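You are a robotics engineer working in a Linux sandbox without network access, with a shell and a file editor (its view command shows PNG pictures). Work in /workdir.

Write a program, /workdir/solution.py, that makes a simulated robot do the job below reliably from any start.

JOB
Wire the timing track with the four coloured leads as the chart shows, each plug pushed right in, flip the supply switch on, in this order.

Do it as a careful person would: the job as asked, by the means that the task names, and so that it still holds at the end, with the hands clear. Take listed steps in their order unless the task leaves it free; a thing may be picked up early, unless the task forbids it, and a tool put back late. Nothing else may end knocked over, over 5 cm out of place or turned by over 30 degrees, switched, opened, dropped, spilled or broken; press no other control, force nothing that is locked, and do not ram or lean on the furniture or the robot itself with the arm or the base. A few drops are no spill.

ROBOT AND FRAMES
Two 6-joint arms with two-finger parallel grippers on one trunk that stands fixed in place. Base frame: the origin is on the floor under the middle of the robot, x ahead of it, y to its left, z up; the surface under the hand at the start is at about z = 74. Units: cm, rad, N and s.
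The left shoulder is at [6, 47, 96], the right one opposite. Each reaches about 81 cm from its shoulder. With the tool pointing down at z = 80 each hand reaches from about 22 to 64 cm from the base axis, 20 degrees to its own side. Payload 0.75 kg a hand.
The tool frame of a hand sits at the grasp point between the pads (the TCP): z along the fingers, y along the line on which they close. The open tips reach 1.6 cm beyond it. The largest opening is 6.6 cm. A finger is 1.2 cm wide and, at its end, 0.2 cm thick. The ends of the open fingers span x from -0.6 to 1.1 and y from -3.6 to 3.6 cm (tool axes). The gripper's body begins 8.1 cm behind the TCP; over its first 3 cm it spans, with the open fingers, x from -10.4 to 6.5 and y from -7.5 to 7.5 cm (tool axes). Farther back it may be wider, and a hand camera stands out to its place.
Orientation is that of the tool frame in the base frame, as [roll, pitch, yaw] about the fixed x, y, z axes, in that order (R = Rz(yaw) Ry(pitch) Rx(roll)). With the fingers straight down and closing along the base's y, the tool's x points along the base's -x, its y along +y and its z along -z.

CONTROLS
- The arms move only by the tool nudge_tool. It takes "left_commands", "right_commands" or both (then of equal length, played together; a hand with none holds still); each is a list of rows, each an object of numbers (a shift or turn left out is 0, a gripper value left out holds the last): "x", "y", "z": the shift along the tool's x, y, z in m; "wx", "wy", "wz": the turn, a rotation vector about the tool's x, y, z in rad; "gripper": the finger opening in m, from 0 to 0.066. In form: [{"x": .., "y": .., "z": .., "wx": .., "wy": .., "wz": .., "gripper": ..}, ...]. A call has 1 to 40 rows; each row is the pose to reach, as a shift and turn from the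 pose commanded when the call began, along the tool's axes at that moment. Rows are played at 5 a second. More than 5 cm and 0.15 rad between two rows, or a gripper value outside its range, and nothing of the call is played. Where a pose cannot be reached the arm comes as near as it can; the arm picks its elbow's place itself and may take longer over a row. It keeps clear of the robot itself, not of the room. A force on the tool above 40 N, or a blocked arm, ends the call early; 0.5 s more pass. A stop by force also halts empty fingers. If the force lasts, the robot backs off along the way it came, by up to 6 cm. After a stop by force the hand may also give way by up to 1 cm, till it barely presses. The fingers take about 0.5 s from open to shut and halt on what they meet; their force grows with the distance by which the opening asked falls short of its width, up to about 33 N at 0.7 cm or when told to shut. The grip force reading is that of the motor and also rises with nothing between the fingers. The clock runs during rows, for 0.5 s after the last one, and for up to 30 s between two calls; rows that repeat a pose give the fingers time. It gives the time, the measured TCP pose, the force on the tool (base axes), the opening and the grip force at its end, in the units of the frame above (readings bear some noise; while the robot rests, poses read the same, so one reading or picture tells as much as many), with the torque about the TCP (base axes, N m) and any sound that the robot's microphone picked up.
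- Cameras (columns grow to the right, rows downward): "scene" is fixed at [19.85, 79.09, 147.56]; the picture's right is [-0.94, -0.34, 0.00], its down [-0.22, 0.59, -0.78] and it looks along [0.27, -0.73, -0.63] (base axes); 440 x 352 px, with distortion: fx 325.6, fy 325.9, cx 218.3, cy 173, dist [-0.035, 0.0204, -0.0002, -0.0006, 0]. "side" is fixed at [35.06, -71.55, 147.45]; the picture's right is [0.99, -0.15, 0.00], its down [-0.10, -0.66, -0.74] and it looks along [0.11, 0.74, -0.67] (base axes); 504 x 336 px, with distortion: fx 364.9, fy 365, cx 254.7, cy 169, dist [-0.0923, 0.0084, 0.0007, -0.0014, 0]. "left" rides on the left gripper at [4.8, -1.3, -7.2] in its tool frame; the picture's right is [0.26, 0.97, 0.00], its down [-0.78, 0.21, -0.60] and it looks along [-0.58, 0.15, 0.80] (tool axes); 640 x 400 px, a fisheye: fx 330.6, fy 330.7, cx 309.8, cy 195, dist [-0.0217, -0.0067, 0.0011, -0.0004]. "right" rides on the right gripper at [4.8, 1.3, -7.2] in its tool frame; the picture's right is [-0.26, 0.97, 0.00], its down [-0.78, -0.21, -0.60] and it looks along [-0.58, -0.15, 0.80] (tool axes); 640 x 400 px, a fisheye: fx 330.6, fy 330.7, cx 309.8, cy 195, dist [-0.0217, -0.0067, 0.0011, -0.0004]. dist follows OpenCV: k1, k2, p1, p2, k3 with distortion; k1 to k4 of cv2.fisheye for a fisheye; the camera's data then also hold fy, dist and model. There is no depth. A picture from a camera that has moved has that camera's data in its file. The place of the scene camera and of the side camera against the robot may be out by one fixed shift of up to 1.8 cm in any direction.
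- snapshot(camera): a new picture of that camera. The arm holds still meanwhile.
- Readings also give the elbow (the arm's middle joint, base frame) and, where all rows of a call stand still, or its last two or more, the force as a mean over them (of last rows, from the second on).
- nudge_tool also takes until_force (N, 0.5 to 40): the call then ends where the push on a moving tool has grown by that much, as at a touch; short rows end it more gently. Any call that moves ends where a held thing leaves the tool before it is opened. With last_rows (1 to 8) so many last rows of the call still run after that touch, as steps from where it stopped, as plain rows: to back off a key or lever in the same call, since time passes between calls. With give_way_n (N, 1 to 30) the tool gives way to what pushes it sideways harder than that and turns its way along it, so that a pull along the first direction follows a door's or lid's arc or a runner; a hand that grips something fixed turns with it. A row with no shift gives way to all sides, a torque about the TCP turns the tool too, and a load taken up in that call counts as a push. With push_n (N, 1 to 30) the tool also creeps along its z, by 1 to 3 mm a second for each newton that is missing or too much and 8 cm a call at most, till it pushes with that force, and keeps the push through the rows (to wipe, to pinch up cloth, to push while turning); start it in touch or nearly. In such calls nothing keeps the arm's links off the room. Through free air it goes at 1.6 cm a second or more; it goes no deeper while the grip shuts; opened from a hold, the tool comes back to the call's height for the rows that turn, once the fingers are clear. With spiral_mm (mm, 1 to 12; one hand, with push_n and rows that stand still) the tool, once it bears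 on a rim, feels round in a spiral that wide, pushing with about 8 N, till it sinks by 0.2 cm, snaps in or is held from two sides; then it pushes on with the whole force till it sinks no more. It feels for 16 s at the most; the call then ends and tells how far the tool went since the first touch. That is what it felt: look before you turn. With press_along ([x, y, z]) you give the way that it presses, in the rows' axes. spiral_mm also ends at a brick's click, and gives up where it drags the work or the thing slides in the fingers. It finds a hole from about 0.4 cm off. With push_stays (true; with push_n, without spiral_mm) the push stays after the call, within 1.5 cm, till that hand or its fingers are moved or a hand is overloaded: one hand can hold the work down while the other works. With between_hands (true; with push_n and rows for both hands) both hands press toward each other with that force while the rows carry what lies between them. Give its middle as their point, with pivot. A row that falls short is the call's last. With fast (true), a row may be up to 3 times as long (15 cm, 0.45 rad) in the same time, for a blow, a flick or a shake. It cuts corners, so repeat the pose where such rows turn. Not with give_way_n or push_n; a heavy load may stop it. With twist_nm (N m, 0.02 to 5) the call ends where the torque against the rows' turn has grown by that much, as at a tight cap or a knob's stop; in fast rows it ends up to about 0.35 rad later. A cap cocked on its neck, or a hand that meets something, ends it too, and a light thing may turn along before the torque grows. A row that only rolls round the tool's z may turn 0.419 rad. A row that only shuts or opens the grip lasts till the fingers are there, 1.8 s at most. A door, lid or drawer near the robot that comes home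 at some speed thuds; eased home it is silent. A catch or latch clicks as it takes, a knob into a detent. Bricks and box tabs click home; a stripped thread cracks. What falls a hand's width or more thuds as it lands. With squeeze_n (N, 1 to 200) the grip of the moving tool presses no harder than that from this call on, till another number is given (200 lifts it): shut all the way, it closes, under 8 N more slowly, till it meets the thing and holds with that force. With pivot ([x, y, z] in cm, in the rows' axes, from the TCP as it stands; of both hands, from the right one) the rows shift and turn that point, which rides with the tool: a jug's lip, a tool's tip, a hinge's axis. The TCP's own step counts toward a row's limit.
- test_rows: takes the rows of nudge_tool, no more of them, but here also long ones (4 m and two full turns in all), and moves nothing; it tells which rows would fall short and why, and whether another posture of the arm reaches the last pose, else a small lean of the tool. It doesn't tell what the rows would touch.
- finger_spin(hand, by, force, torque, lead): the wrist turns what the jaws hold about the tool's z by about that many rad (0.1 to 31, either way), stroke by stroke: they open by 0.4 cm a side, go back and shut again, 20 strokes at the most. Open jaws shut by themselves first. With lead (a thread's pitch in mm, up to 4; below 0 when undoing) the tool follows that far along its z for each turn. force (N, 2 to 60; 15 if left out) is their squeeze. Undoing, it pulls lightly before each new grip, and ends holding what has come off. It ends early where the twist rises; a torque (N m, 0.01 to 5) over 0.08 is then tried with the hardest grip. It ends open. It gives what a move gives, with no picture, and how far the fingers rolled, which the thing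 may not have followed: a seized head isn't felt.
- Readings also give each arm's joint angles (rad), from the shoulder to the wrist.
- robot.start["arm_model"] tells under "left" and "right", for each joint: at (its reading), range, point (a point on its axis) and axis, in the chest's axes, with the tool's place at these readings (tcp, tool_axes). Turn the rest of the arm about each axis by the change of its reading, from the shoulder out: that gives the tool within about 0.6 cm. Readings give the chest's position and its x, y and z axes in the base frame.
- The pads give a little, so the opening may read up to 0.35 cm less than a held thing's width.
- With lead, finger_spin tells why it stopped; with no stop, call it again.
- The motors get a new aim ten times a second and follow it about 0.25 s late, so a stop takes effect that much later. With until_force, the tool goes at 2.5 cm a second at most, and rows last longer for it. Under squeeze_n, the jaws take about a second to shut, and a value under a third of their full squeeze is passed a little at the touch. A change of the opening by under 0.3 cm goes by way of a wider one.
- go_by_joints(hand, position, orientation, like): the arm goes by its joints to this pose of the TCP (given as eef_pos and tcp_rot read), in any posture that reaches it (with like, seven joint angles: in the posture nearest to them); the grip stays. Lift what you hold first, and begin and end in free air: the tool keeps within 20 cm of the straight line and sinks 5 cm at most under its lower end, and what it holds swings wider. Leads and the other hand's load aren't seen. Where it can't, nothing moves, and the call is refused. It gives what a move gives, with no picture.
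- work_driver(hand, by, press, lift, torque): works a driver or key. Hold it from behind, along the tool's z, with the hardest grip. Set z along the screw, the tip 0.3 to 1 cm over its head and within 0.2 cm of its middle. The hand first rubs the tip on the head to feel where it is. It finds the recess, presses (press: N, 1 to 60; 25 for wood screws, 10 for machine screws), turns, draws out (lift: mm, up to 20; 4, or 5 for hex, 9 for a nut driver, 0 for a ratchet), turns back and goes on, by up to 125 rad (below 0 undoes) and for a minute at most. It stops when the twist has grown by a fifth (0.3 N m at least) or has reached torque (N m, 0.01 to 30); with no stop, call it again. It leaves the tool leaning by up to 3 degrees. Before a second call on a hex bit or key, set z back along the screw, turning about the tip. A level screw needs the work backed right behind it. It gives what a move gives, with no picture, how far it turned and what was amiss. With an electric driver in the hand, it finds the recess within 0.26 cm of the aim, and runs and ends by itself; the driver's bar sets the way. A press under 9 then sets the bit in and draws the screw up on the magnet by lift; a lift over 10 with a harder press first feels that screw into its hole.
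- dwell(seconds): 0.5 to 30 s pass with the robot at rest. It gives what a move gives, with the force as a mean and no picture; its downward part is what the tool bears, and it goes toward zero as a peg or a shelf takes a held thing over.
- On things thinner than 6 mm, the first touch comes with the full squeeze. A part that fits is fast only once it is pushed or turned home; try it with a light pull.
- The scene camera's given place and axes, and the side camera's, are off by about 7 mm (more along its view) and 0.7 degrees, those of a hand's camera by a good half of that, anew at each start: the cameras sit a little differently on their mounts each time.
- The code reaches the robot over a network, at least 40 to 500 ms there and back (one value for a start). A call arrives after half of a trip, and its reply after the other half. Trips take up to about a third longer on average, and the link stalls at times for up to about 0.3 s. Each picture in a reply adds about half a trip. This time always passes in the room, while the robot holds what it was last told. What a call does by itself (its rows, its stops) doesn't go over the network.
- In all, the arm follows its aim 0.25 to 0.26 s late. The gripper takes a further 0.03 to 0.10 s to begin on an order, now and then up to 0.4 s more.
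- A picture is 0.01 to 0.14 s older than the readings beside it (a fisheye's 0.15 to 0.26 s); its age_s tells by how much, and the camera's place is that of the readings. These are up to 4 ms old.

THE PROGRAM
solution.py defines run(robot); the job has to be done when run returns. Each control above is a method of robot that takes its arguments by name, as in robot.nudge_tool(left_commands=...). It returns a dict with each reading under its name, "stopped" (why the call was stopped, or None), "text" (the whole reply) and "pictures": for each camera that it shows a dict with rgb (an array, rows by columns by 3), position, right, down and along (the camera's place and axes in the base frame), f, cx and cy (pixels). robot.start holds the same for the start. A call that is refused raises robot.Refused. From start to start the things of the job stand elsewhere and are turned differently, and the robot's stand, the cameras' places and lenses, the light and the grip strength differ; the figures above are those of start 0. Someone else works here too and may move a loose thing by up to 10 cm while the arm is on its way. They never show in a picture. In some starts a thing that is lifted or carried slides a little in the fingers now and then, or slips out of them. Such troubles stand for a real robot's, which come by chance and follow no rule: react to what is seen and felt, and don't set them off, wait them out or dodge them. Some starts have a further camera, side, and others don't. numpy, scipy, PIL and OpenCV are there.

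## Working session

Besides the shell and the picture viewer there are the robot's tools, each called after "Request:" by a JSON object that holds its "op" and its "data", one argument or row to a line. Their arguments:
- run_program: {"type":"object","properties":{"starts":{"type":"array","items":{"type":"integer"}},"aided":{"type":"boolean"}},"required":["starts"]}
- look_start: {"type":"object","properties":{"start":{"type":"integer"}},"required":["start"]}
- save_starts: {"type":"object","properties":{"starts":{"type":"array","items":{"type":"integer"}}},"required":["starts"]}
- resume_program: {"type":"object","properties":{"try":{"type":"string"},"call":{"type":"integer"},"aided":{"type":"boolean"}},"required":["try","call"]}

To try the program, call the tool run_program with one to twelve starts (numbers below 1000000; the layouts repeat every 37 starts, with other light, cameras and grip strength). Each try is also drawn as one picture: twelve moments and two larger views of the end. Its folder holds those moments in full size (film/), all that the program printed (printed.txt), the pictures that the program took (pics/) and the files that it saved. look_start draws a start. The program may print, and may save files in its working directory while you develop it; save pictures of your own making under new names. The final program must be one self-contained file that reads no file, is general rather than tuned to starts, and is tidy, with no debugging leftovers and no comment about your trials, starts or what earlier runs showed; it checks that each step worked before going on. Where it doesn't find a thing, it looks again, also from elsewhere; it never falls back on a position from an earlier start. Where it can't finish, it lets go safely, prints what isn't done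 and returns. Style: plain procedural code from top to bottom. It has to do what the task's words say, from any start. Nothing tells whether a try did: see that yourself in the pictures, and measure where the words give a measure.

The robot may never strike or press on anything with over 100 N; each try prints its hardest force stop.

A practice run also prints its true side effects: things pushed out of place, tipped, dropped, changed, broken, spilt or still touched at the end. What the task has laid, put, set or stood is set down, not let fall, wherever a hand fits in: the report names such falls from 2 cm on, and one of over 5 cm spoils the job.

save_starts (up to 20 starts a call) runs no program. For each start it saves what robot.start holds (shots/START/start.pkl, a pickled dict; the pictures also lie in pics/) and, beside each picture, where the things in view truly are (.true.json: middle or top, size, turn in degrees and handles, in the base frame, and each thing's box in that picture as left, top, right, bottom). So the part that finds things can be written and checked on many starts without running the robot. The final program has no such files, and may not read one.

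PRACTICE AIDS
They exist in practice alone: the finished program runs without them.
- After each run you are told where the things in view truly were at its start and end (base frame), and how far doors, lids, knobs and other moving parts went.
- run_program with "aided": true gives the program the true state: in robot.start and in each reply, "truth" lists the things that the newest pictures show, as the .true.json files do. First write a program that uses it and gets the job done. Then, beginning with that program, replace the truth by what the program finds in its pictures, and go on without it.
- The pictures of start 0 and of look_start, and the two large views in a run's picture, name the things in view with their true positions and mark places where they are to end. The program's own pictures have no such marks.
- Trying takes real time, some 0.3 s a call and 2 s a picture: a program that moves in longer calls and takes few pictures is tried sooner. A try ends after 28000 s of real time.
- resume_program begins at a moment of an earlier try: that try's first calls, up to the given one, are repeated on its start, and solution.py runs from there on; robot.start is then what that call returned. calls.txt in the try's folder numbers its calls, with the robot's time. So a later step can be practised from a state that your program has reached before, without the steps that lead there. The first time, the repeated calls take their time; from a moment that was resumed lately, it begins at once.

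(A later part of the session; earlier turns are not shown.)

```bash
cd /workdir; cat src/f_work.py
```

```text
# ---------------------------------------------------------------- picking up and laying down

CARRY_HEIGHT = 5.1  # of the fingertips: just clear of the leads that are plugged in
IN_HAND = np.array([0.2, 0.06, 0.2, 0.2, 0.08, 0.015])
PLUG_WIDTHS, LEAD_WIDTHS = (0.9, 1.33), (0.12, 0.5)  # what the opening reads with them in the fingers
# How the fingers stand over a plug or lead: tilted ahead, rolled about it, turned against it, how open, how far ahead.
Grip = namedtuple("Grip", "tilt roll skew opening ahead", defaults=(0.0, 0.0, NARROW, 0.0))


def grip_pose(spot, grip, height=0.0):
    """The tool with the fingertips astride a spot, the lower one at this height over the table."""
    height += 0.54 * abs(np.sin(grip.tilt)) + grip.opening / 2 * abs(np.sin(grip.roll))
    return (rigid([*spot[:2, 3], height], [0, 0, heading(spot) + grip.skew])
            @ tool_pose(np.array([grip.ahead, 0.45 * grip.roll, 0]), 0.0, grip.tilt, grip.roll))


def hover_pose(spot, grip):
    return grip_pose(spot, grip) @ rigid([0.8, 0, -7])


def can_grip(cell, hand, spot, grip, margin=0.0):
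    return all(clearance(cell, tool, grip.opening) > 0.55 and ease(hand, posture(cell, hand, tool)) > margin
               for tool in (grip_pose(spot, grip), hover_pose(spot, grip)))


def touch_down(cell, hand, tool):
    """Lowers the hand to a pose on the table, and on until it no longer follows."""
    for depth in np.arange(0.25, 1.3, 0.25):
        move(cell, hand, nudged(tool, [0, 0, -depth]), stride=0.6, free=False)
        if true_tool(cell, hand)[2, 3] - tool[2, 3] + depth > 0.27:
            return


def reach_down(cell, hand, spot, grip, find):
    """Sets the open fingertips on the table astride a spot, which find(view, spot, close) sights anew on the way."""
    def sight(close):
        found = find(look_at_table(cell, hand), spot, close)
        if found is None or clearance(cell, grip_pose(found, grip), grip.opening) < 0.2:
            say('lost', found is None or clearance(cell, grip_pose(found, grip), grip.opening))  #D
            raise GiveUp("the lead doesn't lie as it did")
        say('sight', pose_text(found))  #D
        return found

    travel(cell, hand, hover_pose(spot, grip), NARROW)
    spot = sight(False)
    for _ in range(2):
        move(cell, hand, grip_pose(spot, grip, 1.8), stride=2.0, opening=grip.opening)
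        spot = sight(True)
        touch_down(cell, hand, grip_pose(spot, grip))
        spot = sight(True)
        miss = step_between(grip_pose(spot, grip), true_tool(cell, hand))[:3] @ spot[:3, :3]
        say('miss', miss)  #D
        if all(abs(miss) < [0.6, 0.26 * grip.opening, 0.6]):
            return spot
        shift(cell, hand, [0, 0, 3])
    raise GiveUp("the fingers don't come down astride the lead")


def take_hold(cell, hand, colour, pose, grip, widths):
    """Shuts the fingers on what lies between them at this pose, and checks its width. Rolled, they sink as they shut."""
    if grip.roll:
        sink = 0.3 + (grip.opening - widths[1]) / 2 * abs(np.sin(grip.roll))
        shift(cell, hand, [0, 0, -sink], 0.15, opening=widths[1] + 0.25, free=False)
    tool = true_tool(cell, hand)
    hand.load = SimpleNamespace(colour=colour, pose=inv(tool) @ pose, origin=tool, widths=widths)
    set_opening(cell, hand, 0)
    check_hold(hand)


def check_hold(hand):
    if not hand.load.widths[0] < hand.width < hand.load.widths[1]:
        raise GiveUp(f"the {hand.name} fingers don't hold just what they should")


def pick(cell, hand, plug, grip):
    """Grips a plug on the table from behind."""
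    def find(view, spot, close):
        pose = spot @ rigid(-GRIP_POINT)
        if close:
            pose, match = fit_plug(view, plug.colour, pose, ON_TABLE * [1, 1, 3, 1, 1, 1])
            say('match', match)  #D
            return pose @ rigid(GRIP_POINT) if match > 0.5 else None
        return next((other.pose @ rigid(GRIP_POINT) for other in spot_plugs(view, plug.colour)
                     if norm(step_between(pose, other.pose) * [1, 1, 1, 0, 0, 5]) < 3), None)

    cell.misses[plug.colour] += 1
    spot = reach_down(cell, hand, plug.pose @ rigid(GRIP_POINT), grip, find)
    take_hold(cell, hand, plug.colour, spot @ rigid(-GRIP_POINT), grip, PLUG_WIDTHS)


def carrying_way(start, goal, height=CARRY_HEIGHT):
    """The poses by which a hand carries a lead: up, then low along the boxes, to above its goal."""
    first, last = carry(start, FINGER_TIP), carry(goal, FINGER_TIP)
    raised, above = nudged(start, [0, 0, height - first[2]]), nudged(goal, [0, 0, height - last[2]])
    return [raised, nudged(raised, [np.clip(first[0], -15, -10) - first[0], 0.15 * (last[1] - first[1]), 0]),
            nudged(above, [min(-10 - last[0], 0), 0, 0]), above]


def lay_down(cell, hand, tool):
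    """Sets down what the hand holds, with the tool at this pose."""
    if norm(step_between(true_tool(cell, hand), tool)) > 1:
        move(cell, hand, *carrying_way(true_tool(cell, hand), tool), nudged(tool, [0, 0, 1.5]))
        touch_down(cell, hand, tool)
    let_go(cell, hand)


def let_go(cell, hand):
    """Opens the fingers and lifts them off."""
    hand.load = None
    set_opening(cell, hand, max(hand.width, min(hand.width + 1.3, NARROW)))
    if true_tool(cell, hand)[2, 3] < 7:
        shift(cell, hand, -6 * true_tool(cell, hand)[:3, 2])


def recover(cell, hand):
    """After a step that failed: lays back what the hand still holds, or at least sets it down, and lifts it off."""
    tool = true_tool(cell, hand)
    tip = carry(tool, FINGER_TIP)
    if hand.load and hand.width > 0.12:
        for goal in (hand.load.origin, nudged(tool, [min(-9 - tip[0], 0), 0, 0.3 - tip[2]])):
            with suppress(GiveUp):
                return lay_down(cell, hand, goal)
    with suppress(GiveUp):
        let_go(cell, hand)


def lay_aside(cell, hand, plug, grip, spot):
    """Lays a plug where it's easier to take, or where the other hand can take it."""
    pick(cell, hand, plug, grip)
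    lay_down(cell, hand, grip_pose(spot, Grip(grip.tilt)))
    cell.misses[plug.colour] = 0


def pull_clear(cell, hand, colour, spot, grip, goal):
    """Takes a lead at a spot and draws it along, so that its plug comes to lie free."""
    cell.pulled.append(spot)
    spot = reach_down(cell, hand, spot, grip, lambda view, near, _: find_lead(view, colour, near))
    take_hold(cell, hand, colour, spot, grip, LEAD_WIDTHS)
    start = true_tool(cell, hand)
    move(cell, hand, nudged(start, [0, 0, 2.5]), grip_pose(goal, grip, 2.5), grip_pose(goal, grip, 0.5), stride=2.0)
    let_go(cell, hand)
    cell.misses[colour] = 0


# ---------------------------------------------------------------- plugging in

TILTS = [0.35, 0.45, 0.25, 0.57]
IN_SOCKET = np.array([0.5, 0.03, 0.03, 0.2, 0.03, 0.02])


def socket_pose(socket, tilt, roll, back=0.0):
    """The tool when the plug that it holds is this far from home."""
    tip = socket_place(socket) + turn([roll, 0, 0]) @ (GRIP_POINT - [back, 0, 0.45])
    return tool_pose(tip, 0.0, tilt, roll)


def approaches(cell, socket):
    """The hands that reach a socket, each with a tilt and a roll toward its own side, the easiest first.

    Tilt and roll keep the elbow bent, without which a push goes astray.
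    """
    ways = []
    for hand, tilt in product(cell.hands, TILTS):
        for roll in -hand.side * np.radians([0, 8, 16, 24, 32]):
            ahead, home, before = (socket_pose(socket, tilt, roll, back) for back in (-1.5, 0, 5))
            if clearance(cell, home, NARROW) > 0.7 and within_reach(cell, hand, ahead, home, before, margin=0.02):
                elbow = posture(cell, hand, home)[2]
                if elbow > 0.88:
                    ways.append((abs(roll) + 2 * abs(tilt - TILT) + 4 * max(1.1 - elbow, 0), (hand, tilt, roll)))
                if elbow > 1.1:
                    break
    return [way for _, way in sorted(ways, key=lambda way: way[0])]


def load_pose(cell, hand):
    return true_tool(cell, hand) @ hand.load.pose


def pin_place(cell, hand, socket):
    """Where the tip of the held plug's pin is, from the mouth of a socket."""
    return carry(load_pose(cell, hand), [PINS[hand.load.colour][0], 0, 0]) - socket_place(socket)


def fit_held_plug(view, tool, load):
    """Lays the outline of a plug in the fingers on the picture: as it sat, or else as it may have slid and tipped."""
    def fit(pose, slide=(0, 0, 0), tip=0.0, flat=False):
        roll, pitch = np.arctan2(-pose[1, 2], pose[1, 1]), np.arctan2(-pose[2, 0], pose[0, 0])
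        between_pads = (rigid(carry(pose, GRIP_POINT + slide) * [1, 0, 1], [0, pitch + tip, 0])
                        @ rigid(-GRIP_POINT, [0 if flat else roll, 0, 0]))
        pose, match = fit_plug(view, load.colour, tool @ between_pads, IN_HAND)
        return inv(tool) @ pose, match

    pose, match = fit(load.pose)
    if match > 0.8:
        return pose, match
    others = [fit(load.pose, [x, 0, z], tip, flat=True)
              for x, z, tip in product((-0.5, 0, 0.5), (-0.2, 0.3), (-0.4, -0.2, 0, 0.2))]
    others = [fit(other) for other, _ in sorted(others, key=lambda other: -other[1])[:6]]
    other, better = max(others, key=lambda other: other[1])
    return (other, better) if better > match + 0.1 else (pose, match)


def look_at_load(cell, hand):
    """Sees how the plug sits in the fingers, and where the hand is before the boxes. Tells whether it saw the plug."""
    check_hold(hand)
    view, load, tool = look(cell, hand), hand.load, true_tool(cell, hand)
    pose, match = fit_held_plug(view, tool, load)
    if match > 0.55:
        load.pose = pose
    covered = shadow(view, [carry(tool @ load.pose, part) for part in plug_solids(load.colour)], margin=2)
    locate(cell, hand, view, covered | seated_shadow(cell, view))
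    say('load', pose_text(rigid(rotation=[0, np.pi, 0]) @ load.pose), match, 'at', pose_text(load_pose(cell, hand)))  #D
    view.fits = [(load.colour, inv(hand.mount) @ load.pose, match)]  #D
    return match > 0.55


def aligned_pose(cell, hand, socket, depth):
    """The tool when its plug points straight into the socket, with the pin's tip this deep."""
    axes = load_pose(cell, hand)[:3, :3]
    home = rigid(socket_place(socket), turn(np.cross(axes[:, 0], [1, 0, 0])) @ axes) @ inv(hand.load.pose)
    joints = posture(cell, hand, home)
    if clearance(cell, home, NARROW) < 0.2 or ease(hand, joints) < -0.03 or joints[2] < 0.75:
        raise GiveUp("the plug sits badly in the fingers")
    return nudged(home, [depth - PINS[hand.load.colour][0], 0, 0])


def try_socket(cell, hand, socket, offset):
    """Feels lightly for the socket with the pin and, once it has entered, pushes on. Tells whether it snapped in."""
    move(cell, hand, *(nudged(aligned_pose(cell, hand, socket, depth), offset) for depth in (-0.7, -0.2)),
         stride=0.25, free=False)
    log = [pin_place(cell, hand, socket)]  #D
    press(cell, hand, yielding(cell, hand) + [1, 0, 0], 8, push_n=5)
    log.append(pin_place(cell, hand, socket))  #D
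    snapped = push_home(cell, hand, socket)
    say('RESULT', socket, hand.name, *log, pin_place(cell, hand, socket), snapped)  #D
    return snapped


def push_home(cell, hand, socket):
    """Pushes on the held plug for as long as its pin is in the socket. Tells whether it snapped in."""
    snapped = False
    for force in (11, 15):
        depth, *aside = pin_place(cell, hand, socket)
        if not snapped and depth > 0.3 * PINS[hand.load.colour][0] and norm(aside) < 0.27:
            snapped = "snap" in press(cell, hand, np.array([1, 0, 0]), 3, push_n=force, spiral_mm=1)
    realign(cell, hand)
    return snapped


def seat(cell, hand, socket):
    """Brings the plug that the hand holds before a socket home, and lets go of it."""
    cell.unchecked.append(socket)
    for attempt in range(7):
        move(cell, hand, aligned_pose(cell, hand, socket, -1.1), stride=0.6)
        if not look_at_load(cell, hand) and attempt:
            break
        if try_socket(cell, hand, socket, np.r_[0, cell.chance.normal(0, 0.015 * attempt, 2)]):
            cell.seated[socket] = hand.load.colour
            return let_go(cell, hand)
        shift(cell, hand, [-1.8 * pin_place(cell, hand, socket)[0] - 1.1, 0, 0], 0.4, free=False)
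    raise GiveUp(f"the plug doesn't go into {socket}")


def plug_in(cell, hand, plug, grip, socket, roll):
    """Takes a plug from the table and pushes it home in a socket."""
    pick(cell, hand, plug, grip)
    cell.misses[plug.colour] += 2
    move(cell, hand, *carrying_way(true_tool(cell, hand), socket_pose(socket, grip.tilt, roll, 4.0)))
    cell.misses[plug.colour] = 0
    if not look_at_load(cell, hand):
        shift(cell, hand, [-2, 0, 0])
        if not look_at_load(cell, hand):
            raise GiveUp("the plug has shifted in the fingers")
    seat(cell, hand, socket)


def gap_at(view, socket):
    """How far the plug stands out of its socket in this view; None if none is seen there."""
    colour = colour_for(socket)
    pose, match = fit_plug(view, colour, rigid(socket_place(socket)), IN_SOCKET)
    body = shadow(view, [carry(pose, plug_solids(colour)[0])]) & ~view.hidden
    say('gap', socket, socket_place(socket)[0] - pose[0, 3], match, view.colours[colour][body].mean())  #D
    if match > 0.55 and view.colours[colour][body].sum() > 0.6 * body.sum():
        return socket_place(socket)[0] - pose[0, 3]
    return None


def check_socket(cell, socket):
    """Looks whether a socket's plug is right in, and pushes it home if it stands out."""
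    ways = approaches(cell, socket)
    if not ways:
        raise GiveUp(f"no hand reaches {socket}")
    (hand, tilt, roll), empty = ways[0], cell.popped
    make_room(cell, hand)
    for aside in (0, 2, -1):
        above = nudged(socket_pose(socket, tilt, roll, 1.0) @ rigid([0, 0, -6]), [0, hand.side * aside, 0])
        travel(cell, hand, above, 4.0)
        view = look(cell, hand)
        empty |= any(mark.socket == socket for mark in locate(cell, hand, view))
        gap = gap_at(view, socket)
        if gap is not None and abs(gap) < 0.27:
            cell.seated[socket] = colour_for(socket)
            return
        if gap is not None and gap > 0:
            tool = socket_pose(socket, tilt, roll, gap)
            move(cell, hand, tool @ rigid([0, 0, -3]), tool, stride=1.0, opening=NARROW, free=False)
            take_hold(cell, hand, colour_for(socket), rigid(socket_place(socket) - [gap, 0, 0]), Grip(tilt), PLUG_WIDTHS)
            push_home(cell, hand, socket)
            let_go(cell, hand)
    if empty:
        cell.seated.pop(socket, None)
```

```bash
cd /workdir; cat src/g_plan.py src/h_switch.py src/d_plugs.py
```

```text
# ---------------------------------------------------------------- choosing the next step

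HOOKING_LENGTH = 11  # cm behind the fingers, within which a lead takes along what lies across it
# Grips, the surest first. Rolled or askew, a hand leans away from the boxes.
FIRM_GRIPS = [Grip(tilt, roll, opening=2.3 if roll else NARROW)
              for roll in (0, 0.2, -0.2, 0.3, -0.3, 0.4, -0.4) for tilt in TILTS]
LIGHT_GRIPS = [Grip(0.0), Grip(-0.25)] + [Grip(0.15, roll, opening=2.3) for roll in (0.4, -0.4, 0.5, -0.5)]
LEAD_GRIPS = [Grip(tilt, way * roll, way * skew + about, opening, 0.8 * tilt)
              for tilt, roll, skew, opening in ((0.1, 0, 0, 2.0), (0.3, 0, 0, 2.0), (0.1, 0.25, 0, 1.6), (0.45, 0, 0.5, 2.2),
                                                (0.1, 0.45, 0, 1.4), (0.6, 0, 0.75, NARROW), (0.1, 0.5, 0, 1.1))
              for way in ((1, -1) if roll or skew else (1,)) for about in (0, np.pi)]


def slack(cell, colour, places, used=0.0):
    """How much of a lead that is plugged in at one end is to spare with a point of it at these places."""
    for socket in CHART[colour]:
        if socket in cell.seated:
            tail = socket_place(socket) - [BODY_LENGTH + SLEEVE_LENGTH, 0, 0]
            return LEAD_LENGTH - used - norm(places - tail, axis=-1)
    return LEAD_LENGTH + 0 * places[..., 0]


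def hooks(spots, crossings, held, ways):
    """Whether a lead, held at this one of its spots and carried these ways, would hook one that crosses it."""
    places = np.reshape([(spots[crossing] - spots[held])[:3, 3] for crossing in crossings
                         if held <= crossing < held + HOOKING_LENGTH], (-1, 3)) - spots[held][:3, 0]
    return (ways @ places.T > (places ** 2).sum(1)).any(-1)


def can_carry(cell, hand, start, goal):
    way = [start, *carrying_way(start, goal), goal]
    return (within_reach(cell, hand, *way)
            and all(clearance(cell, tool, 2 * PLUG_RADIUS) > 0.5 for tool in way_through(cell, hand, way)))


def plan_plugging(cell, socket, plug):
    """The step that takes a plug straight to its socket, or None."""
    spot, steps = plug.pose @ rigid(GRIP_POINT), []
    for rank, (hand, tilt, roll) in enumerate(approaches(cell, socket)):
        grip = next((grip for grip in FIRM_GRIPS if grip.tilt == tilt and can_grip(cell, hand, spot, grip)), None)
        if grip and can_carry(cell, hand, grip_pose(spot, grip), socket_pose(socket, tilt, roll, 4)):
            steps.append((0.09 * rank + abs(grip.roll), (plug_in, hand, plug, grip, socket, roll)))
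    return min(steps, key=lambda step: step[0])[1] if steps else None


def plan_laying_aside(cell, socket, plug):
    """The step that lays a plug on a free spot from which it can be taken to its socket, or None."""
    start = plug.pose @ rigid(GRIP_POINT)
    givers = [(hand, grip) for grip, hand in product(FIRM_GRIPS + LIGHT_GRIPS, cell.hands)
              if can_grip(cell, hand, start, grip)]
    takers = [(hand, Grip(tilt)) for hand, tilt, _ in approaches(cell, socket)[:3]]
    spots = [rigid([x, y - cell.state[1], 0], [0, 0, yaw])
             for x, y, yaw in product(range(-23, -9, 2), range(-8, 9, 2), np.radians(range(-75, 76, 25)))]

    def cost(spot):
        return (25 * crowding(cell, plug.colour, spot, 3.0, 3.0) + 0.03 * norm((spot - start)[:2, 3])
                - 0.03 * spot[0, 3] + 0.5 * abs(wrapped(heading(spot) - heading(start))) + 0.1 * cell.chance.random())

    for spot in sorted(spots, key=cost) if givers else []:
        if (slack(cell, plug.colour, carry(spot, [-3, 0, 0])) > 3 and norm((spot - start)[:2, 3]) > 3
                and any(can_grip(cell, hand, spot, grip, margin=0.06) for hand, grip in takers)):
            for hand, grip in givers[:2]:
                if (can_grip(cell, hand, spot, Grip(grip.tilt))
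                        and can_carry(cell, hand, grip_pose(start, grip), grip_pose(spot, Grip(grip.tilt)))):
                    return lay_aside, hand, plug, grip, spot
    return None


def plan_pulling(cell, socket, plug):
    """The step that draws a plug by its lead to where there's room around it, and out from under others; or None."""
    taken = np.max([plan for colour, plan in cell.plan.items() if colour != plug.colour], axis=0) > 0.5
    room = PLAN_STEP * cv2.distanceTransform((~taken).astype(np.uint8), cv2.DIST_L2, 5)
    start, options = carry(plug.pose, GRIP_POINT) * [1, 1, 0], []
    ways = np.array([[x, y, 0] for x, y in product(range(-20, 21, 2), repeat=2)])
    spots, crossings = trace_from(cell, plug)
    to_pass = max([crossing + 7 for crossing in crossings if crossing < HOOKING_LENGTH], default=0)
    for length, spot in list(enumerate(spots))[3:30]:
        if crowding(cell, plug.colour, spot, 1.4) > 0.02:
            continue
        goals, trailing = spot[:3, 3] + ways, start + 0 * ways
        for part in np.linspace(0.1, 1, 10):
            lead = spot[:3, 3] + part * ways - trailing
            span = norm(lead, axis=1)[:, None] + 1e-6
            trailing = trailing + lead * np.maximum(1 - (length + 2) / span, 0)
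        drawn = norm(trailing - start, axis=1)
        rooms = on_plan(room, trailing + lead / span * np.arange(10)[:, None, None])
        costs = (0.03 * norm(ways, axis=1) + 0.02 * abs(trailing[:, 1] - SOCKETS[socket][1])
                 + 0.15 * np.maximum(to_pass - drawn, 0) + hooks(spots, crossings, length, ways)
                 - 0.5 * np.minimum(rooms[0], 4) - 0.5 * np.minimum(rooms.min(0), 1.5)
                 - 0.5 * np.minimum(distance_to_obstacles(trailing, cell.seated), 6)
                 - 0.3 * np.minimum(trailing[:, 0] + cell.state[0] - TRUNK_FRONT, 11)
                 + np.maximum((lead / span)[:, 0], 0) + 0.2 * cell.chance.random(len(ways)))
        good = ((goals[:, 0] > TABLE_X[0] + 4) & (goals[:, 0] < -7) & (goals[:, 1] < TABLE_Y[1] - 5)
                & (drawn > 3) & (slack(cell, plug.colour, goals, length) > 4))
        risk = (0.04 * length + 0.15 * sum(abs(crossing - length) < 7 for crossing in crossings)
                + sum(norm((spot - tried)[:2, 3]) < 3 for tried in cell.pulled))
        if good.any():
            options.append((costs[good].min() + risk, spot, goals[good][np.argsort(costs[good])[:6]]))
    for _, spot, places in sorted(options, key=lambda option: option[0]):
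        for grip, hand in product(LEAD_GRIPS, cell.hands):
            for place in places if can_grip(cell, hand, spot, grip) else []:
                goal = rigid(place, spot[:3, :3])
                ends = grip_pose(spot, grip, 2.5), grip_pose(goal, grip, 2.5)
                if (can_grip(cell, hand, goal, grip) and within_reach(cell, hand, *ends)
                        and all(clearance(cell, tool, 0.4) > 0.5 for tool in line(*ends))):
                    return pull_clear, hand, plug.colour, spot, grip, goal
    return None


def order_of_work(plugs):
    """The sockets in an order in which no lead is laid over plugs that are still to be taken.

    The two leads nearest to the boxes go first, their outer ends before those on the timer.
    """
    near, far = np.split(np.array(sorted(CHART, key=lambda colour: -np.mean(
        [plug.pose[0, 3] for plug in plugs if plug.colour == colour][:2] or [0]))), 2)
    return ([CHART[colour][end] for end in (1, 0) for colour in near]
            + [CHART[colour][end] for colour in far for end in (1, 0)])


def choose_step(cell, plugs, order):
    """The next step, as a function with its hand and further arguments, or None. What has failed comes later."""
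    options = []
    for colour, sockets in CHART.items():
        empty = [socket for socket in sockets if socket not in cell.seated]
        loose = [plug for plug in plugs if plug.colour == colour][:len(empty)]
        middle = np.mean([SOCKETS[socket][1] for socket in sockets])
        for socket in empty if loose else []:
            plug = max(loose, key=lambda plug: plug.pose[1, 3] * (SOCKETS[socket][1] - middle))
            doubt = 3 * (len(empty) - len(loose))
            way = socket_place(socket) - [10, 0, 0] - plug.pose[:3, 3]
            hard = (1.5 * (plug_crowding(cell, plug) > 0.03) + 0.8 * hooks(*trace_from(cell, plug), 0, way)
                    + 0.2 * cell.misses[colour])
            options += [(doubt + hard, plan_plugging, socket, plug), (doubt + 0.55, plan_pulling, socket, plug),
                        (doubt + hard + 0.5, plan_laying_aside, socket, plug)]
        if empty:
            known = [socket_place(socket) for socket in sockets if socket not in empty] + [plug.pose[:3, 3] for plug in loose]
            end = lost_end(cell, colour, known[0] if known else np.zeros(3))
            if end is not None:
                unseen = SimpleNamespace(colour=colour, pose=end @ rigid([BODY_LENGTH + SLEEVE_LENGTH, 0, 0]))
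                options.append((0.5 if len(loose) < len(empty) else 4, plan_pulling, empty[0], unseen))

    def cost(option):
        extra, planner, socket, _ = option
        return extra + 0.6 * order.index(socket) + 0.1 * cell.tries[socket, planner] ** 2

    for _, planner, socket, plug in sorted(options, key=cost):
        step = planner(cell, socket, plug)
        if step:
            cell.tries[socket, planner] += 1
            say('STEP', socket, step[0].__name__, step[1].name, *[pose_text(a) if np.ndim(a) == 2 else np.array(a) for a in step[3:]])  #D
            return step
    return None


def wire(cell):
    """Plugs all in, with a new look at the table before each step. Each socket is checked at once and at the end."""
    fruitless, order, verified = 0, None, False
    while not verified or cell.unchecked or len(cell.seated) < len(SOCKETS):
        if fruitless > 4 or cell.stops > 10 or sum(cell.tries.values()) > 50:
            raise GiveUp("a plug can't be found, reached or pushed in")
        if sum(cell.tries.values()) > 22: raise GiveUp("dev limit")  #D
        try:
            if cell.unchecked:
                check_socket(cell, cell.unchecked.pop(0))
            elif len(cell.seated) == len(SOCKETS):
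                cell.unchecked, verified = list(SOCKETS), True
            else:
                fruitless, verified = fruitless + 1, False
                plugs = survey(cell, 3 * (fruitless - 1))
                order = order or order_of_work(plugs)
                step = choose_step(cell, plugs, order)
                if step:
                    fruitless, (action, hand, *arguments) = 0, step
                    make_room(cell, hand)
                    action(cell, hand, *arguments)
        except GiveUp:
            say('SETBACK', sys.exc_info()[1])  #D
            recover(cell, min(cell.hands, key=lambda hand: hand.read[2, 3]))


# ---------------------------------------------------------------- the switch

ROCKER = np.array([3.55, 0.0, 8.0])  # where the fingertips are when they have pressed its "on" end down
LAMP = np.array([3.9, -3.0, 7.0])


def lamp_is_lit(cell, hand):
    travel(cell, hand, tool_pose(ROCKER + [-4.5, 0, 4.5], 0.1, 0.45), WIDE)
    view = look_at_boxes(cell, hand)
    x, y = np.mgrid[-1.2:1.2:25j, -0.9:0.9:19j]
    patch = sample(view.rgb, project(view, LAMP + np.dstack([x, y, 0 * x]))).reshape(-1, 3)
    red, green, blue = (patch / np.median(patch, axis=0)).T
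    say('lamp', np.sum((red > 1.25 * blue) & (green > 1.15)))  #D
    return np.sum((red > 1.25 * blue) & (green > 1.15)) > 8


def switch_on(cell):
    """Presses the rocker with the shut fingers, a little deeper each time, until it clicks and the lamp is lit."""
    hand = cell.hands[1]
    make_room(cell, hand)
    for deepest in (0.7, 1.0, 1.3, None):
        if lamp_is_lit(cell, hand):
            return
        if deepest is None:
            raise GiveUp("the supply's lamp doesn't light")
        move(cell, hand, tool_pose(ROCKER + [0, 0, 2.2], 0.1, 0.5), opening=0)
        with suppress(GiveUp):
            for depth in np.arange(-0.3, deepest, 0.3):
                if "click" in move(cell, hand, tool_pose(ROCKER - [0, 0, depth], 0.1, 0.5), stride=0.3, free=False):
                    break
        shift(cell, hand, [0, 0, 3], free=False)


def run(robot):
    cell = set_up(robot)
    try:
        get_bearings(cell)
        wire(cell)
        switch_on(cell)
    except GiveUp as reason:
        missing = [f"plug the {colour_for(socket)} lead into {socket}" for socket in SOCKETS if socket not in cell.seated]
        print(f"Stopped, as {reason}. Not done: {', '.join(missing + ['switch the supply on'])}.")
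    for hand in sorted(cell.hands, key=lambda hand: hand.read[2, 3]):
        with suppress(GiveUp):
            park(cell, hand)
# ---------------------------------------------------------------- finding the plugs

TINTS = {"green": (-0.25, 1.0, -0.75), "yellow": (0.1, 0.9, -1.0), "red": (1.0, -0.9, -0.1)}
PLUG_MIDDLE = np.array([-BODY_LENGTH / 2, 0.0, 0.0])
ON_TABLE = np.array([0.4, 0.4, 0.06, 0.15, 0.04, 0.12])  # how far a plug's pose may be out, in its own axes


def sort_colours(view):
    """Balances the view's colours by the white table, and marks the pixels of each lead's colour."""
    x, y = np.mgrid[TABLE_X[0]:TABLE_X[1]:0.5, TABLE_Y[0]:TABLE_Y[1]:0.5]
    pixels = project(view, np.dstack([x, y, 0 * x]))
    table = sample(view.rgb, pixels)[sample(view.hidden, pixels, 1) < 0.01]
    if len(table) < 100:
        table = view.rgb[~view.hidden]
    bright = table.sum(1)
    view.balanced = view.rgb / np.median(table[bright >= np.median(bright)], axis=0)
    red, green, blue = np.moveaxis(cv2.GaussianBlur(view.balanced, (0, 0), 0.7), -1, 0)
    top = np.maximum(np.maximum(red, green), blue)
    tints = np.array([green - np.maximum(red, blue), np.minimum(red, green) - blue, red - np.maximum(green, blue)])
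    tinted = tints.max(0) > 0.16 * top + 0.03
    view.colours = {name: tinted & (tints.argmax(0) == index) for index, name in enumerate(TINTS)}
    view.colours["black"] = ~tinted & (top < 0.5)


def ring(x, radius, count):
    angles = (np.arange(count) + 0.5) * 2 * np.pi / count
    return np.c_[np.full(count, x), np.c_[np.cos(angles), np.sin(angles)] * radius / np.cos(np.pi / count)]


def plug_solids(colour):
    """The corners of a plug's body, its sleeve, the first bit of its lead, and its pin."""
    back, end = -BODY_LENGTH, -BODY_LENGTH - SLEEVE_LENGTH
    length, radius = PINS[colour]
    return [np.r_[ring(0, PLUG_RADIUS, 8), ring(back, PLUG_RADIUS, 8)], np.r_[ring(back, 0.38, 16), ring(end, 0.28, 16)],
            np.r_[ring(end, 0.22, 8), ring(end - 1.2, 0.3, 8)], np.r_[ring(0, radius, 8), ring(length, radius, 8)]]


def plug_outline(view, colour, pose):
    """Points of the plug (own axes) on the outline of its body and sleeve, and the outline's normals there."""
    solids = plug_solids(colour)
    pixels = [project(view, carry(pose, corners)).astype(np.float32) for corners in solids]
    hulls = [cv2.convexHull(corners, returnPoints=False)[:, 0] for corners in pixels]
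    points, normals = [], []
    for part in (0, 1):
        for start, end in zip(hulls[part], np.roll(hulls[part], -1)):
            along = pixels[part][end] - pixels[part][start]
            count = int(min(norm(along) / 2.5, 30))
            points += list(np.linspace(solids[part][start], solids[part][end], 2 * count + 1)[1::2])
            normals += [[along[1], -along[0], part]] * count
    points, normals = np.reshape(points, (-1, 3)), np.reshape(normals, (-1, 3))
    free = [all(cv2.pointPolygonTest(pixels[other][hulls[other]], tuple(pixel), True) < -1.5
                for other in range(4) if other != part)
            for pixel, part in zip(project(view, carry(pose, points)), normals[:, 2])]
    return points[free], normals[free, :2] / norm(normals[free, :2], axis=1)[:, None]


def fit_plug(view, colour, pose, spread, search=True):
    """Lays a plug's outline on the picture, from a pose that is right within spread.

    Gives the pose, and the share of the outline in view that lies on an edge.
    """
    def pose_at(step):
        return pose @ rigid(PLUG_MIDDLE + step[:3], step[3:]) @ rigid(-PLUG_MIDDLE)

    if colour == "black":
        image, hidden, faint = -np.sqrt(np.minimum(view.balanced.mean(2), 0.9)), view.hidden, 0.012
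    else:
        image, hidden, faint = view.balanced @ np.float32(TINTS[colour]), view.near_finger, 0.02
    others = np.any([view.colours[name] for name in TINTS if name != colour], axis=0)
    hidden, step = grown(hidden | grown(others, 1), 1).astype(np.float32), np.zeros(6)
    points, normals = plug_outline(view, colour, pose)
    if search and len(points):
        draws = np.random.default_rng(0).normal(size=(2000, 6)) * np.linspace(0, 1.8, 2000)[:, None] ** 0.5
        turns = Rotation.from_rotvec(draws[:, 3:] * spread[3:] * [0, 1, 1]).as_matrix()
        places = (points - PLUG_MIDDLE) @ turns.transpose(0, 2, 1) + (PLUG_MIDDLE + draws[:, :3] * spread[:3])[:, None]
        pixels = project(view, carry(pose, places))
        soft = cv2.GaussianBlur(image, (0, 0), 2)
        contrast = (sample(soft, pixels - 3 * normals) - sample(soft, pixels + 3 * normals)) / faint
        scores = (np.tanh(contrast / 8) * (1 - sample(hidden, pixels, 1))).mean(1) - 0.004 * (draws ** 2).sum(1)
        step = draws[scores.argmax()] * spread * [1, 1, 1, 0, 1, 1]
    for reach in (6, 4, 2, 2):
        points, normals = plug_outline(view, colour, pose_at(step))
        pixels = project(view, carry(pose_at(step), points))
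        seen = sample(hidden, pixels[None], 1)[0] < 0.01 if len(points) else []
        if sum(seen) < max(8, 0.2 * len(points)):
            return pose, 0.0
        points, pixels, normals = points[seen], pixels[seen], normals[seen]
        away, steepness = find_edges(image, pixels, normals, reach)
        step, misses = fit_edges(lambda guess: project(view, carry(pose_at(guess), points)), step, spread,
                                 pixels + away[:, None] * normals, normals, 0.4 * (steepness > faint), reach / 4)
    return pose_at(step), np.mean((steepness > faint) & (abs(misses) < 1.0))


def spot_plugs(view, colour):
    """The plugs of this colour that lie on the table in this view, the clearest first."""
    mask = view.colours[colour].astype(np.float32)
    mask[np.any([view.hidden] + [view.colours[name] for name in CHART if name != colour], axis=0)] = 0.5
    x, y = np.mgrid[TABLE_X[0]:TABLE_X[1]:0.2, TABLE_Y[0]:TABLE_Y[1]:0.2]
    places = np.dstack([x, y, 0 * x + PLUG_RADIUS])
    rays = places - view.pose[:3, 3]
    plan = (sample(mask, project(view, places)) > 0.6) & (norm(rays[..., :2], axis=2) < -1.6 * rays[..., 2])
    depth = 0.2 * cv2.distanceTransform(plan.astype(np.uint8), cv2.DIST_L2, 5)
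    places = places[(depth > 0.45) & (cv2.dilate(depth, np.ones((9, 9))) < 1.5)]
    places = places[distance_to_obstacles(places) > 0]
    places = places[::len(places) // 500 + 1]
    if not len(places):
        return []
    yaws = np.arange(48) * np.pi / 24
    turns = Rotation.from_euler("z", yaws[:, None]).as_matrix()

    def share(along, across):
        points = np.array([[a, b, 0] for a in along for b in across]) @ turns.transpose(0, 2, 1)
        return sample(mask, project(view, (places[:, None, None] + points).reshape(-1, len(points[0]), 3)), 0.5).mean(1)

    body, tail = share((-1.3, -0.7, 0, 0.7, 1.3), (-0.45, 0, 0.45)), share((1.9, 2.4, 2.8, 3.2) * -np.ones(4), (-0.1, 0.1))
    around = share((-1.2, 0, 1.2), (-1.1, 1.1)) + share((-3.0, -2.4, 2.1), (-0.6, 0.6)) + share((2.8, 3.3), (-0.1, 0.1))
    scores = (2 * body + tail - 0.6 * around).reshape(len(places), -1) / 3
    plugs = []
    while scores.max() > 0.75 and len(plugs) < 3:
        place, yaw = np.unravel_index(scores.argmax(), scores.shape)
        pose, match = fit_plug(view, colour, rigid(places[place], turns[yaw]) @ rigid(-PLUG_MIDDLE), ON_TABLE, False)
        if match > 0.4:
            plugs.append(SimpleNamespace(colour=colour, pose=pose, clarity=scores[place, yaw] + 0.2 * match))
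        scores[norm(places - places[place], axis=1) < 3.5] = 0
    return sorted(plugs, key=lambda plug: -plug.clarity)


def find_lead(view, colour, spot):
    """The place and direction of a lead that lies by itself on the table near a spot, or None."""
    along, across = np.mgrid[-1.2:1.21:0.1, -1.4:1.41:0.05]
    points = np.dstack([along, across, 0 * along])
    pixels = project(view, carry(spot, points))
    found, grey = sample(view.colours[colour] & ~view.hidden, pixels) > 0.5, sample(view.balanced.mean(2), pixels)
    if colour == "black" and found.any():
        found &= grey < np.percentile(grey[found], 15) + 0.08
    points = points[found]
    if len(points) < 60 or np.ptp(points[:, 0]) < 1.0:
        return None
    slope, offset = np.polyfit(points[:, 0], points[:, 1], 1)
    others = sum(sample(view.colours[name], pixels) for name in TINTS if name != colour)
    if np.std(points[:, 1] - slope * points[:, 0]) > 0.25 or others[abs(across - offset) < 0.6].mean() > 0.04:
        return None
    return spot @ rigid([0, offset, 0], [0, 0, np.arctan(slope)])
```

```bash
cd /workdir; dev/ss 024; cat dev/ss; cat dev/tr; cat dev/t11.py; ls dev; ls -d runs/* 2>/dev/null | tail -12; ls
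```

```text
== 024_start130 24:FINISH.r 53:START.l 81:2/pull.l 101:2.l 131:1/pull.l 152:DC OUT.r 181:1/pull.l 201:1.l 232:DC IN.l 
    235 SETBACK the lead doesn't lie as it did
 244:DC IN.l 
    247 SETBACK the lead doesn't lie as it did
 256:DC IN/pull.l 276:DC IN.l 305:SPLIT.l 336:3/pull.l 356:3.l 402 END real 567 cpu 37 sim 744.70
== 024_start132 24:FINISH.r 54:START.l 85:2.l 113:1/pull.l 135:1.l 166:SPLIT.l 197:3.l 233:DC OUT.r 264:DC IN.l 310 END real 405 cpu 26 sim 508.70
== 024_start133 22:START.l 50:FINISH.r 78:2/pull.r 98:1/pull.l 118:1.l 149:2.r (164:40N) 
    165 RESULT 2 right [-0.27 -0.04 -0.11] [0.79 0.04 -0.09] [1.12 0.32 -0.46] False
 (171:40N) 
    172 RESULT 2 right [-0.31 -0. -0.17] [0.76 0.08 -0.06] [1.02 0.37 -0.49] False
 (178:40N) 
    179 RESULT 2 right [-0.28 -0.06 -0.18] [0.74 0.05 -0.06] [0.97 0.31 -0.44] False
 
    182 SETBACK the plug sits badly in the fingers
 203:2.r (218:40N) 
    219 RESULT 2 right [-0.22 -0.04 -0.08] [0.61 0.13 -0.13] [1.13 0.4 -0.54] False
 (225:40N) 
    226 RESULT 2 right [-0.25 0.04 -0.14] [0.81 0.07 -0.07] [1.07 0.31 -0.43] False
 (232:40N) 
    233 RESULT 2 right [-0.2 0.06 -0.13] [0.75 0.07 -0.07] [1. 0.3 -0.48] False
 
    236 SETBACK the plug sits badly in the fingers
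 257:2.l 
    274 RESULT 2 left [-0.35 -0.05 -0.01] [0.61 0.03 -0.08] [1.61 -0.01 -0.38] True
 286:DC IN.r 317:DC OUT/pull.r 337:SPLIT/pull.l 357:DC OUT/pull.l 376:DC OUT.r 405:3.r (421:40N) 
    422 RESULT 3 right [-0.32 -0.04 -0.13] [0.65 -0.01 -0.05] [1.44 0.12 -0.27] True
 435:SPLIT/pull.l 455:SPLIT.l 503 END real 692 cpu 42 sim 757.60
== 024_start134 22:FINISH.r 
    38 RESULT FINISH right [-0.27 -0.01 0.17] [0.35 -0.04 -0.06] [0.36 -0.02 -0.07] False
 59:2.r (75:40N) 
    76 RESULT 2 right [-0.28 -0.05 -0.05] [0.56 -0.04 -0.14] [1.46 0.13 -0.42] True
 91:1/pull.r 113:START.l 142:SPLIT.l 171:1/pull.r 191:1/pull.l 211:1.l 242:3/pull.l 264:DC OUT.r 295:3.r 323:DC IN/pull.l 343:DC IN/pull.r 364:DC IN.r 412 END real 552 cpu 32 sim 604.00
== 024_start135 22:START/pull.l 47:START.l 78:FINISH.r 107:1/pull.l 131:1/pull.l 150:1.l 181:2.l 209:DC OUT.r 240:DC IN/pull.l 259:SPLIT.l 288:3/pull.l 307:DC IN.l 337:3.l 
    367 SETBACK no hand reaches DC IN
 385 END real 545 cpu 31 sim 673.30
== 024_start140 22:FINISH.r 52:DC OUT.r 
    67 RESULT DC OUT right [-0.34 -0.03 -0.03] [0.25 0.01 -0.03] [0.28 0.02 -0.02] False
 
    73 RESULT DC OUT right [-0.27 -0.03 -0.07] [0.27 -0.01 -0.09] [0.26 -0. -0.1] False
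 
    79 RESULT DC OUT right [-0.32 -0.04 -0.] [0.26 -0.01 -0.03] [0.26 -0. -0.02] False
 98:2/pull.r 117:2/pull.r 136:2/lay.r 156:2.l 186:DC IN.r 215:START.l 244:1/pull.l 264:1/pull.l 284:1.l 
    301 RESULT 1 left [-0.2 -0.11 0.03] [0.69 0.01 -0.08] [1.64 -0.02 -0.3] True
 313:SPLIT/pull.l 
    327 SETBACK the left hand was stopped: stopped in row 3 (left hand): the held thing left the tool; the commanded pose is now the m
 337:SPLIT/pull.l 
    347 SETBACK the left fingers don't hold just what they should
 357:SPLIT/pull.l 
    367 SETBACK the left fingers don't hold just what they should
 377:3/lay.r 398:3/pull.l 
    411 ['heard: thud, thud']
 452 END real 647 cpu 40 sim 732.90
#!/usr/bin/env python3
"""ss PREFIX: very short summary: only what is unusual"""
import sys,glob,re
for d in sorted(glob.glob(f'/workdir/runs/{sys.argv[1]}*')):
    print('==',d.split('/')[-1],end=' ')
    for l in open(d+'/trace.txt'):
        l=re.sub(r' +',' ',l.strip()).replace('[ ','[').replace(' ]',']'); n=l.split(' ')[0]
        if ' STEP ' in l:
            m=re.search(r'STEP (.*) (plug_in|pull_clear|lay_aside) (.)',l); print(f"{n}:{m[1]}{dict(plug_in='',pull_clear='/pull',lay_aside='/lay')[m[2]]}.{m[3]}",end=' ')
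        elif 'RESULT' in l:
            v=[float(x) for x in re.findall(r'-?\d+\.\d*',l)][-3:]
            if l.endswith('False') or max(map(abs,v[1:]))>.25: print('\n   ',l,end='\n ')
        elif 'SETBACK' in l or 'Error' in l or 'REFUSED' in l: print('\n   ',l[:130],end='\n ')
        elif re.search('heard.*(pop|thud)',l) or 'out of reach' in l: print('\n   ',n,l[l.rindex('['):][:150],end='\n ')
        elif 'passed its limit' in l: print(f'({n}:40N)',end=' ')
        elif 'END' in l: print(l)
#!/bin/bash
# tr RUNPREFIX from to [grep]
awk -v a=$2 -v b=$3 '$1+0>=a && $1+0<=b' /workdir/runs/$1/trace.txt | grep -E "${4:-.}" | sed -E 's/ +/ /g; s/\[ /[/g; s/ \]/]/g' | cut -c1-190
from replay import *
run,n=sys.argv[1],int(sys.argv[2])
m=replay(run,set(range(n-8,n+1)))
c=m.DEV.cell; im=np.ones(c.plan['red'].shape+(3,))*255
for k,col in dict(black=(0,0,0),red=(255,0,0),green=(0,160,0),yellow=(230,190,0)).items(): a=c.plan[k][...,None]; im=im*(1-a)+a*col
im=cv2.resize(im[::-1,::-1].astype(np.uint8),(1280,480),interpolation=cv2.INTER_NEAREST)
vs=[]
for v in m.DEV.views[-4:]:
    r=v.rgb.copy(); r[v.colours['black']&~v.hidden]*=[1,.5,1]; r[v.hidden]=r[v.hidden]*.7+[0,0,60]; vs.append(r[::-1,::-1].astype(np.uint8))
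cv2.imwrite('/workdir/view/a.png',np.vstack([im,np.hstack([vs[1],vs[3]])])[...,::-1])
ba.pkl
ba.py
body.py
build.sh
cam.py
cell.py
dry.py
ed.py
errfit.py
exp_base.py
fing.pkl
fing.py
fing2.py
fing3.py
font.py
hist
kin.py
lag.py
lag2.py
lib.py
loose.py
mont.py
mosaic.pkl
mosaic.py
names.py
plans.py
plugs.py
push.py
replay.py
show.py
sm
snap.py
sp
src_v1
ss
stiff.py
t1.py
t10.py
t11.py
t2.py
t3.py
t4.py
t5.py
t6.py
t7.py
t8.py
t9.py
tail.py
tr
x1.py
x2.py
x3.py
x4.py
x5.py
runs/020_start100
runs/020_start79
runs/021_start79
runs/022_start79
runs/023_start110
runs/023_start79
runs/024_start130
runs/024_start132
runs/024_start133
runs/024_start134
runs/024_start135
runs/024_start140
dev
pics
runs
shots
solution.py
src
start0
view
```

```bash
cd /workdir; cat src/c_see.py | head -150
```

```text
# ---------------------------------------------------------------- pictures

def given_pose(picture):
    return rigid(picture["position"], np.transpose([picture["right"], picture["down"], picture["along"]]))


def project(view, points, pose=None):
    """Pixels of points, seen from the view's own pose or another."""
    x, y, z = np.moveaxis(carry(inv(view.pose if pose is None else pose), points), -1, 0)
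    lens = view.lens
    k = lens.get("dist", np.zeros(5))
    if lens.get("model") == "fisheye":
        radius = np.hypot(x, y) + 1e-9
        angle = np.arctan2(radius, z)
        square = np.minimum(angle, 1.5) ** 2
        scale = angle * (1 + square * (k[0] + square * (k[1] + square * (k[2] + square * k[3])))) / radius
    else:
        z = np.maximum(z, 1e-3)
        square = np.minimum((x * x + y * y) / z ** 2, 1.5)
        scale = (1 + square * (k[0] + square * (k[1] + square * k[4]))) / z
    return np.stack([lens["f"] * scale * x + lens["cx"], lens.get("fy", lens["f"]) * scale * y + lens["cy"]], -1)


def sample(image, pixels, outside=0):
    """The image's values at pixels, given as rows by columns by 2."""
    pixels = np.clip(pixels, -1e4, 1e4).astype(np.float32)
    return cv2.remap(image.astype(np.float32, copy=False), pixels, None, cv2.INTER_LINEAR, borderValue=outside)


def shadow(view, solids, pose=None, margin=0):
    """The mask of the pixels that convex solids, given by their corners, cover."""
    mask = np.zeros(view.grey.shape, np.uint8)
    for corners in solids:
        parts = np.linspace(0, 0.5, 4)[:, None, None, None]
        points = corners[None, :, None] * parts + corners[None, None] * (1 - parts)
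        pixels = np.clip(project(view, points.reshape(-1, 3), pose), -2000, 2000)
        cv2.fillConvexPoly(mask, cv2.convexHull(np.round(pixels * 8).astype(np.int32)), 1, shift=3)
    return grown(mask, margin)


def grown(mask, margin):
    disc = cv2.getStructuringElement(cv2.MORPH_ELLIPSE, (2 * margin + 1, 2 * margin + 1))
    return cv2.dilate(mask.astype(np.uint8), disc) > 0


def finger_points(points, side, width):
    return (points + [0, width / 2, 0]) * [1, side, 1]


def make_view(picture, pose):
    rgb = picture["rgb"].astype(np.float32)
    lens = {key: value for key, value in picture.items() if key != "rgb"}
    return SimpleNamespace(rgb=rgb, grey=cv2.cvtColor(rgb, cv2.COLOR_RGB2GRAY), lens=lens, pose=pose)


def look(cell, hand):
    """A new picture of the hand's camera, with the pixels that its nearer finger and both fingers hide."""
    picture = cell.robot.snapshot(camera=hand.name)["pictures"][hand.name]
    view = make_view(picture, true_tool(cell, hand) @ hand.mount)
    mask_fingers(view, hand)
    sort_colours(view)
    trace_view(view, hand)  #D
    return view


def mask_fingers(view, hand):
    near, far = (shadow(view, [finger_points(part, side, hand.width) for part in FINGER_PARTS], hand.mount, 2)
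                 for side in (-hand.side, hand.side))
    rows, columns = np.indices(view.grey.shape)
    rim = np.hypot(columns - view.lens["cx"], rows - view.lens["cy"]) > 0.98 * view.lens["f"]
    view.near_finger, view.hidden = near, near | far | rim


def find_edges(image, pixels, normals, reach):
    """Along each normal: how far away the image falls most steeply, and how steeply (per pixel).

    In a colour image, the fall is that from the colour at the inner end to the one at the outer end.
    """
    steps = np.arange(-reach - 1, reach + 1.01, 0.25)
    profiles = sample(image, pixels[:, None] + steps[:, None] * normals[:, None])
    if profiles.ndim == 3:
        contrast = profiles[:, :4].mean(1) - profiles[:, -4:].mean(1)
        profiles = np.einsum("nsc,nc->ns", profiles, contrast / (norm(contrast, axis=1)[:, None] + 1e-6))
    fall = -4 * ndimage.gaussian_filter1d(profiles, 2.5, axis=1, order=1, mode="nearest")[:, 3:-3]
    best = fall.argmax(1)
    inside = (best > 0) & (best < fall.shape[1] - 1)
    return steps[3:-3][best], fall.max(1) * inside


def fit_edges(pixels_at, guess, spread, found, normals, weights, tolerance):
    """The parameters, near zero within spread, that lay pixels_at(parameters) on the edges found."""
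    for _ in range(4):
        pixels = pixels_at(guess)
        misses = ((found - pixels) * normals).sum(1)
        jacobian = np.stack([((pixels_at(guess + 1e-4 * unit) - pixels) * normals).sum(1) / 1e-4
                             for unit in np.eye(len(guess))], 1)
        trust = weights / (tolerance ** 2 * (1 + (misses / tolerance) ** 2 / 2) ** 2)
        information = jacobian.T * trust @ jacobian + np.diag(spread ** -2.0)
        guess = guess + np.linalg.solve(information, jacobian.T @ (trust * misses) - guess / spread ** 2)
    return guess, misses


def calibrate_mount(hand, view):
    """Finds how the camera sits on the hand from the outline of the open fingers. Tells whether that worked."""
    points, ahead = [], []
    for side in (1, -1):
        for (start, end), count in zip(finger_points(FINGER_EDGES, side, hand.width), (16, 5, 16)):
            points.append(np.linspace(start, end, count + 2)[1:-1])
            ahead.append(points[-1] + 1e-3 * side * (end - start))
    points, ahead = np.vstack(points), np.vstack(ahead)

    def pixels_at(step, where=points):
        return project(view, where, nudged(hand.mount, step))

    def normals_at(step):
        along = pixels_at(step, ahead) - pixels_at(step)
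        return along[:, ::-1] * [1, -1] / norm(along, axis=1)[:, None]

    soft = cv2.GaussianBlur(np.minimum(view.grey, 140), (0, 0), 2)
    shifts = np.mgrid[-1:1.01:0.125, -1:1.01:0.125, -1.2:1.21:0.2].reshape(3, -1).T
    pixels, normals = project(view, points - shifts[:, None], hand.mount), normals_at(np.zeros(6))
    contrast = sample(soft, pixels + 4 * normals) - sample(soft, pixels - 4 * normals)
    step = np.r_[shifts[contrast.mean(1).argmax()], 0, 0, 0]
    spread = np.array([0.4, 0.4, 0.4, 0.004, 0.004, 0.004])
    for reach in (7, 3, 2):
        pixels, normals = pixels_at(step), normals_at(step)
        away, steepness = find_edges(-view.grey, pixels, normals, reach)
        step, misses = fit_edges(pixels_at, step, spread, pixels + away[:, None] * normals, normals,
                                 steepness > 6, reach / 4)
    if np.mean((steepness > 6) & (abs(misses) < 0.8)) < 0.75:
        return False
    hand.mount = nudged(hand.mount, step)
    return True


# ---------------------------------------------------------------- finding the boxes

def lay_out(text):
    """The letters of a text as lists of strokes, about the middle of its base line, one unit high."""
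    letters, x = [], 0
    for index, letter in enumerate(text):
        width, strokes = GLYPHS[letter]
        if strokes:
            letters.append([np.array([point.split(",") for point in stroke.split()], float) + [x, 0]
                            for stroke in strokes.split("|")])
        x += width + KERNING.get(text[index:index + 2], 0)
    return [[(stroke - [x / 2, 0]) / 40 for stroke in strokes] for strokes in letters]


def draw_fronts():
```

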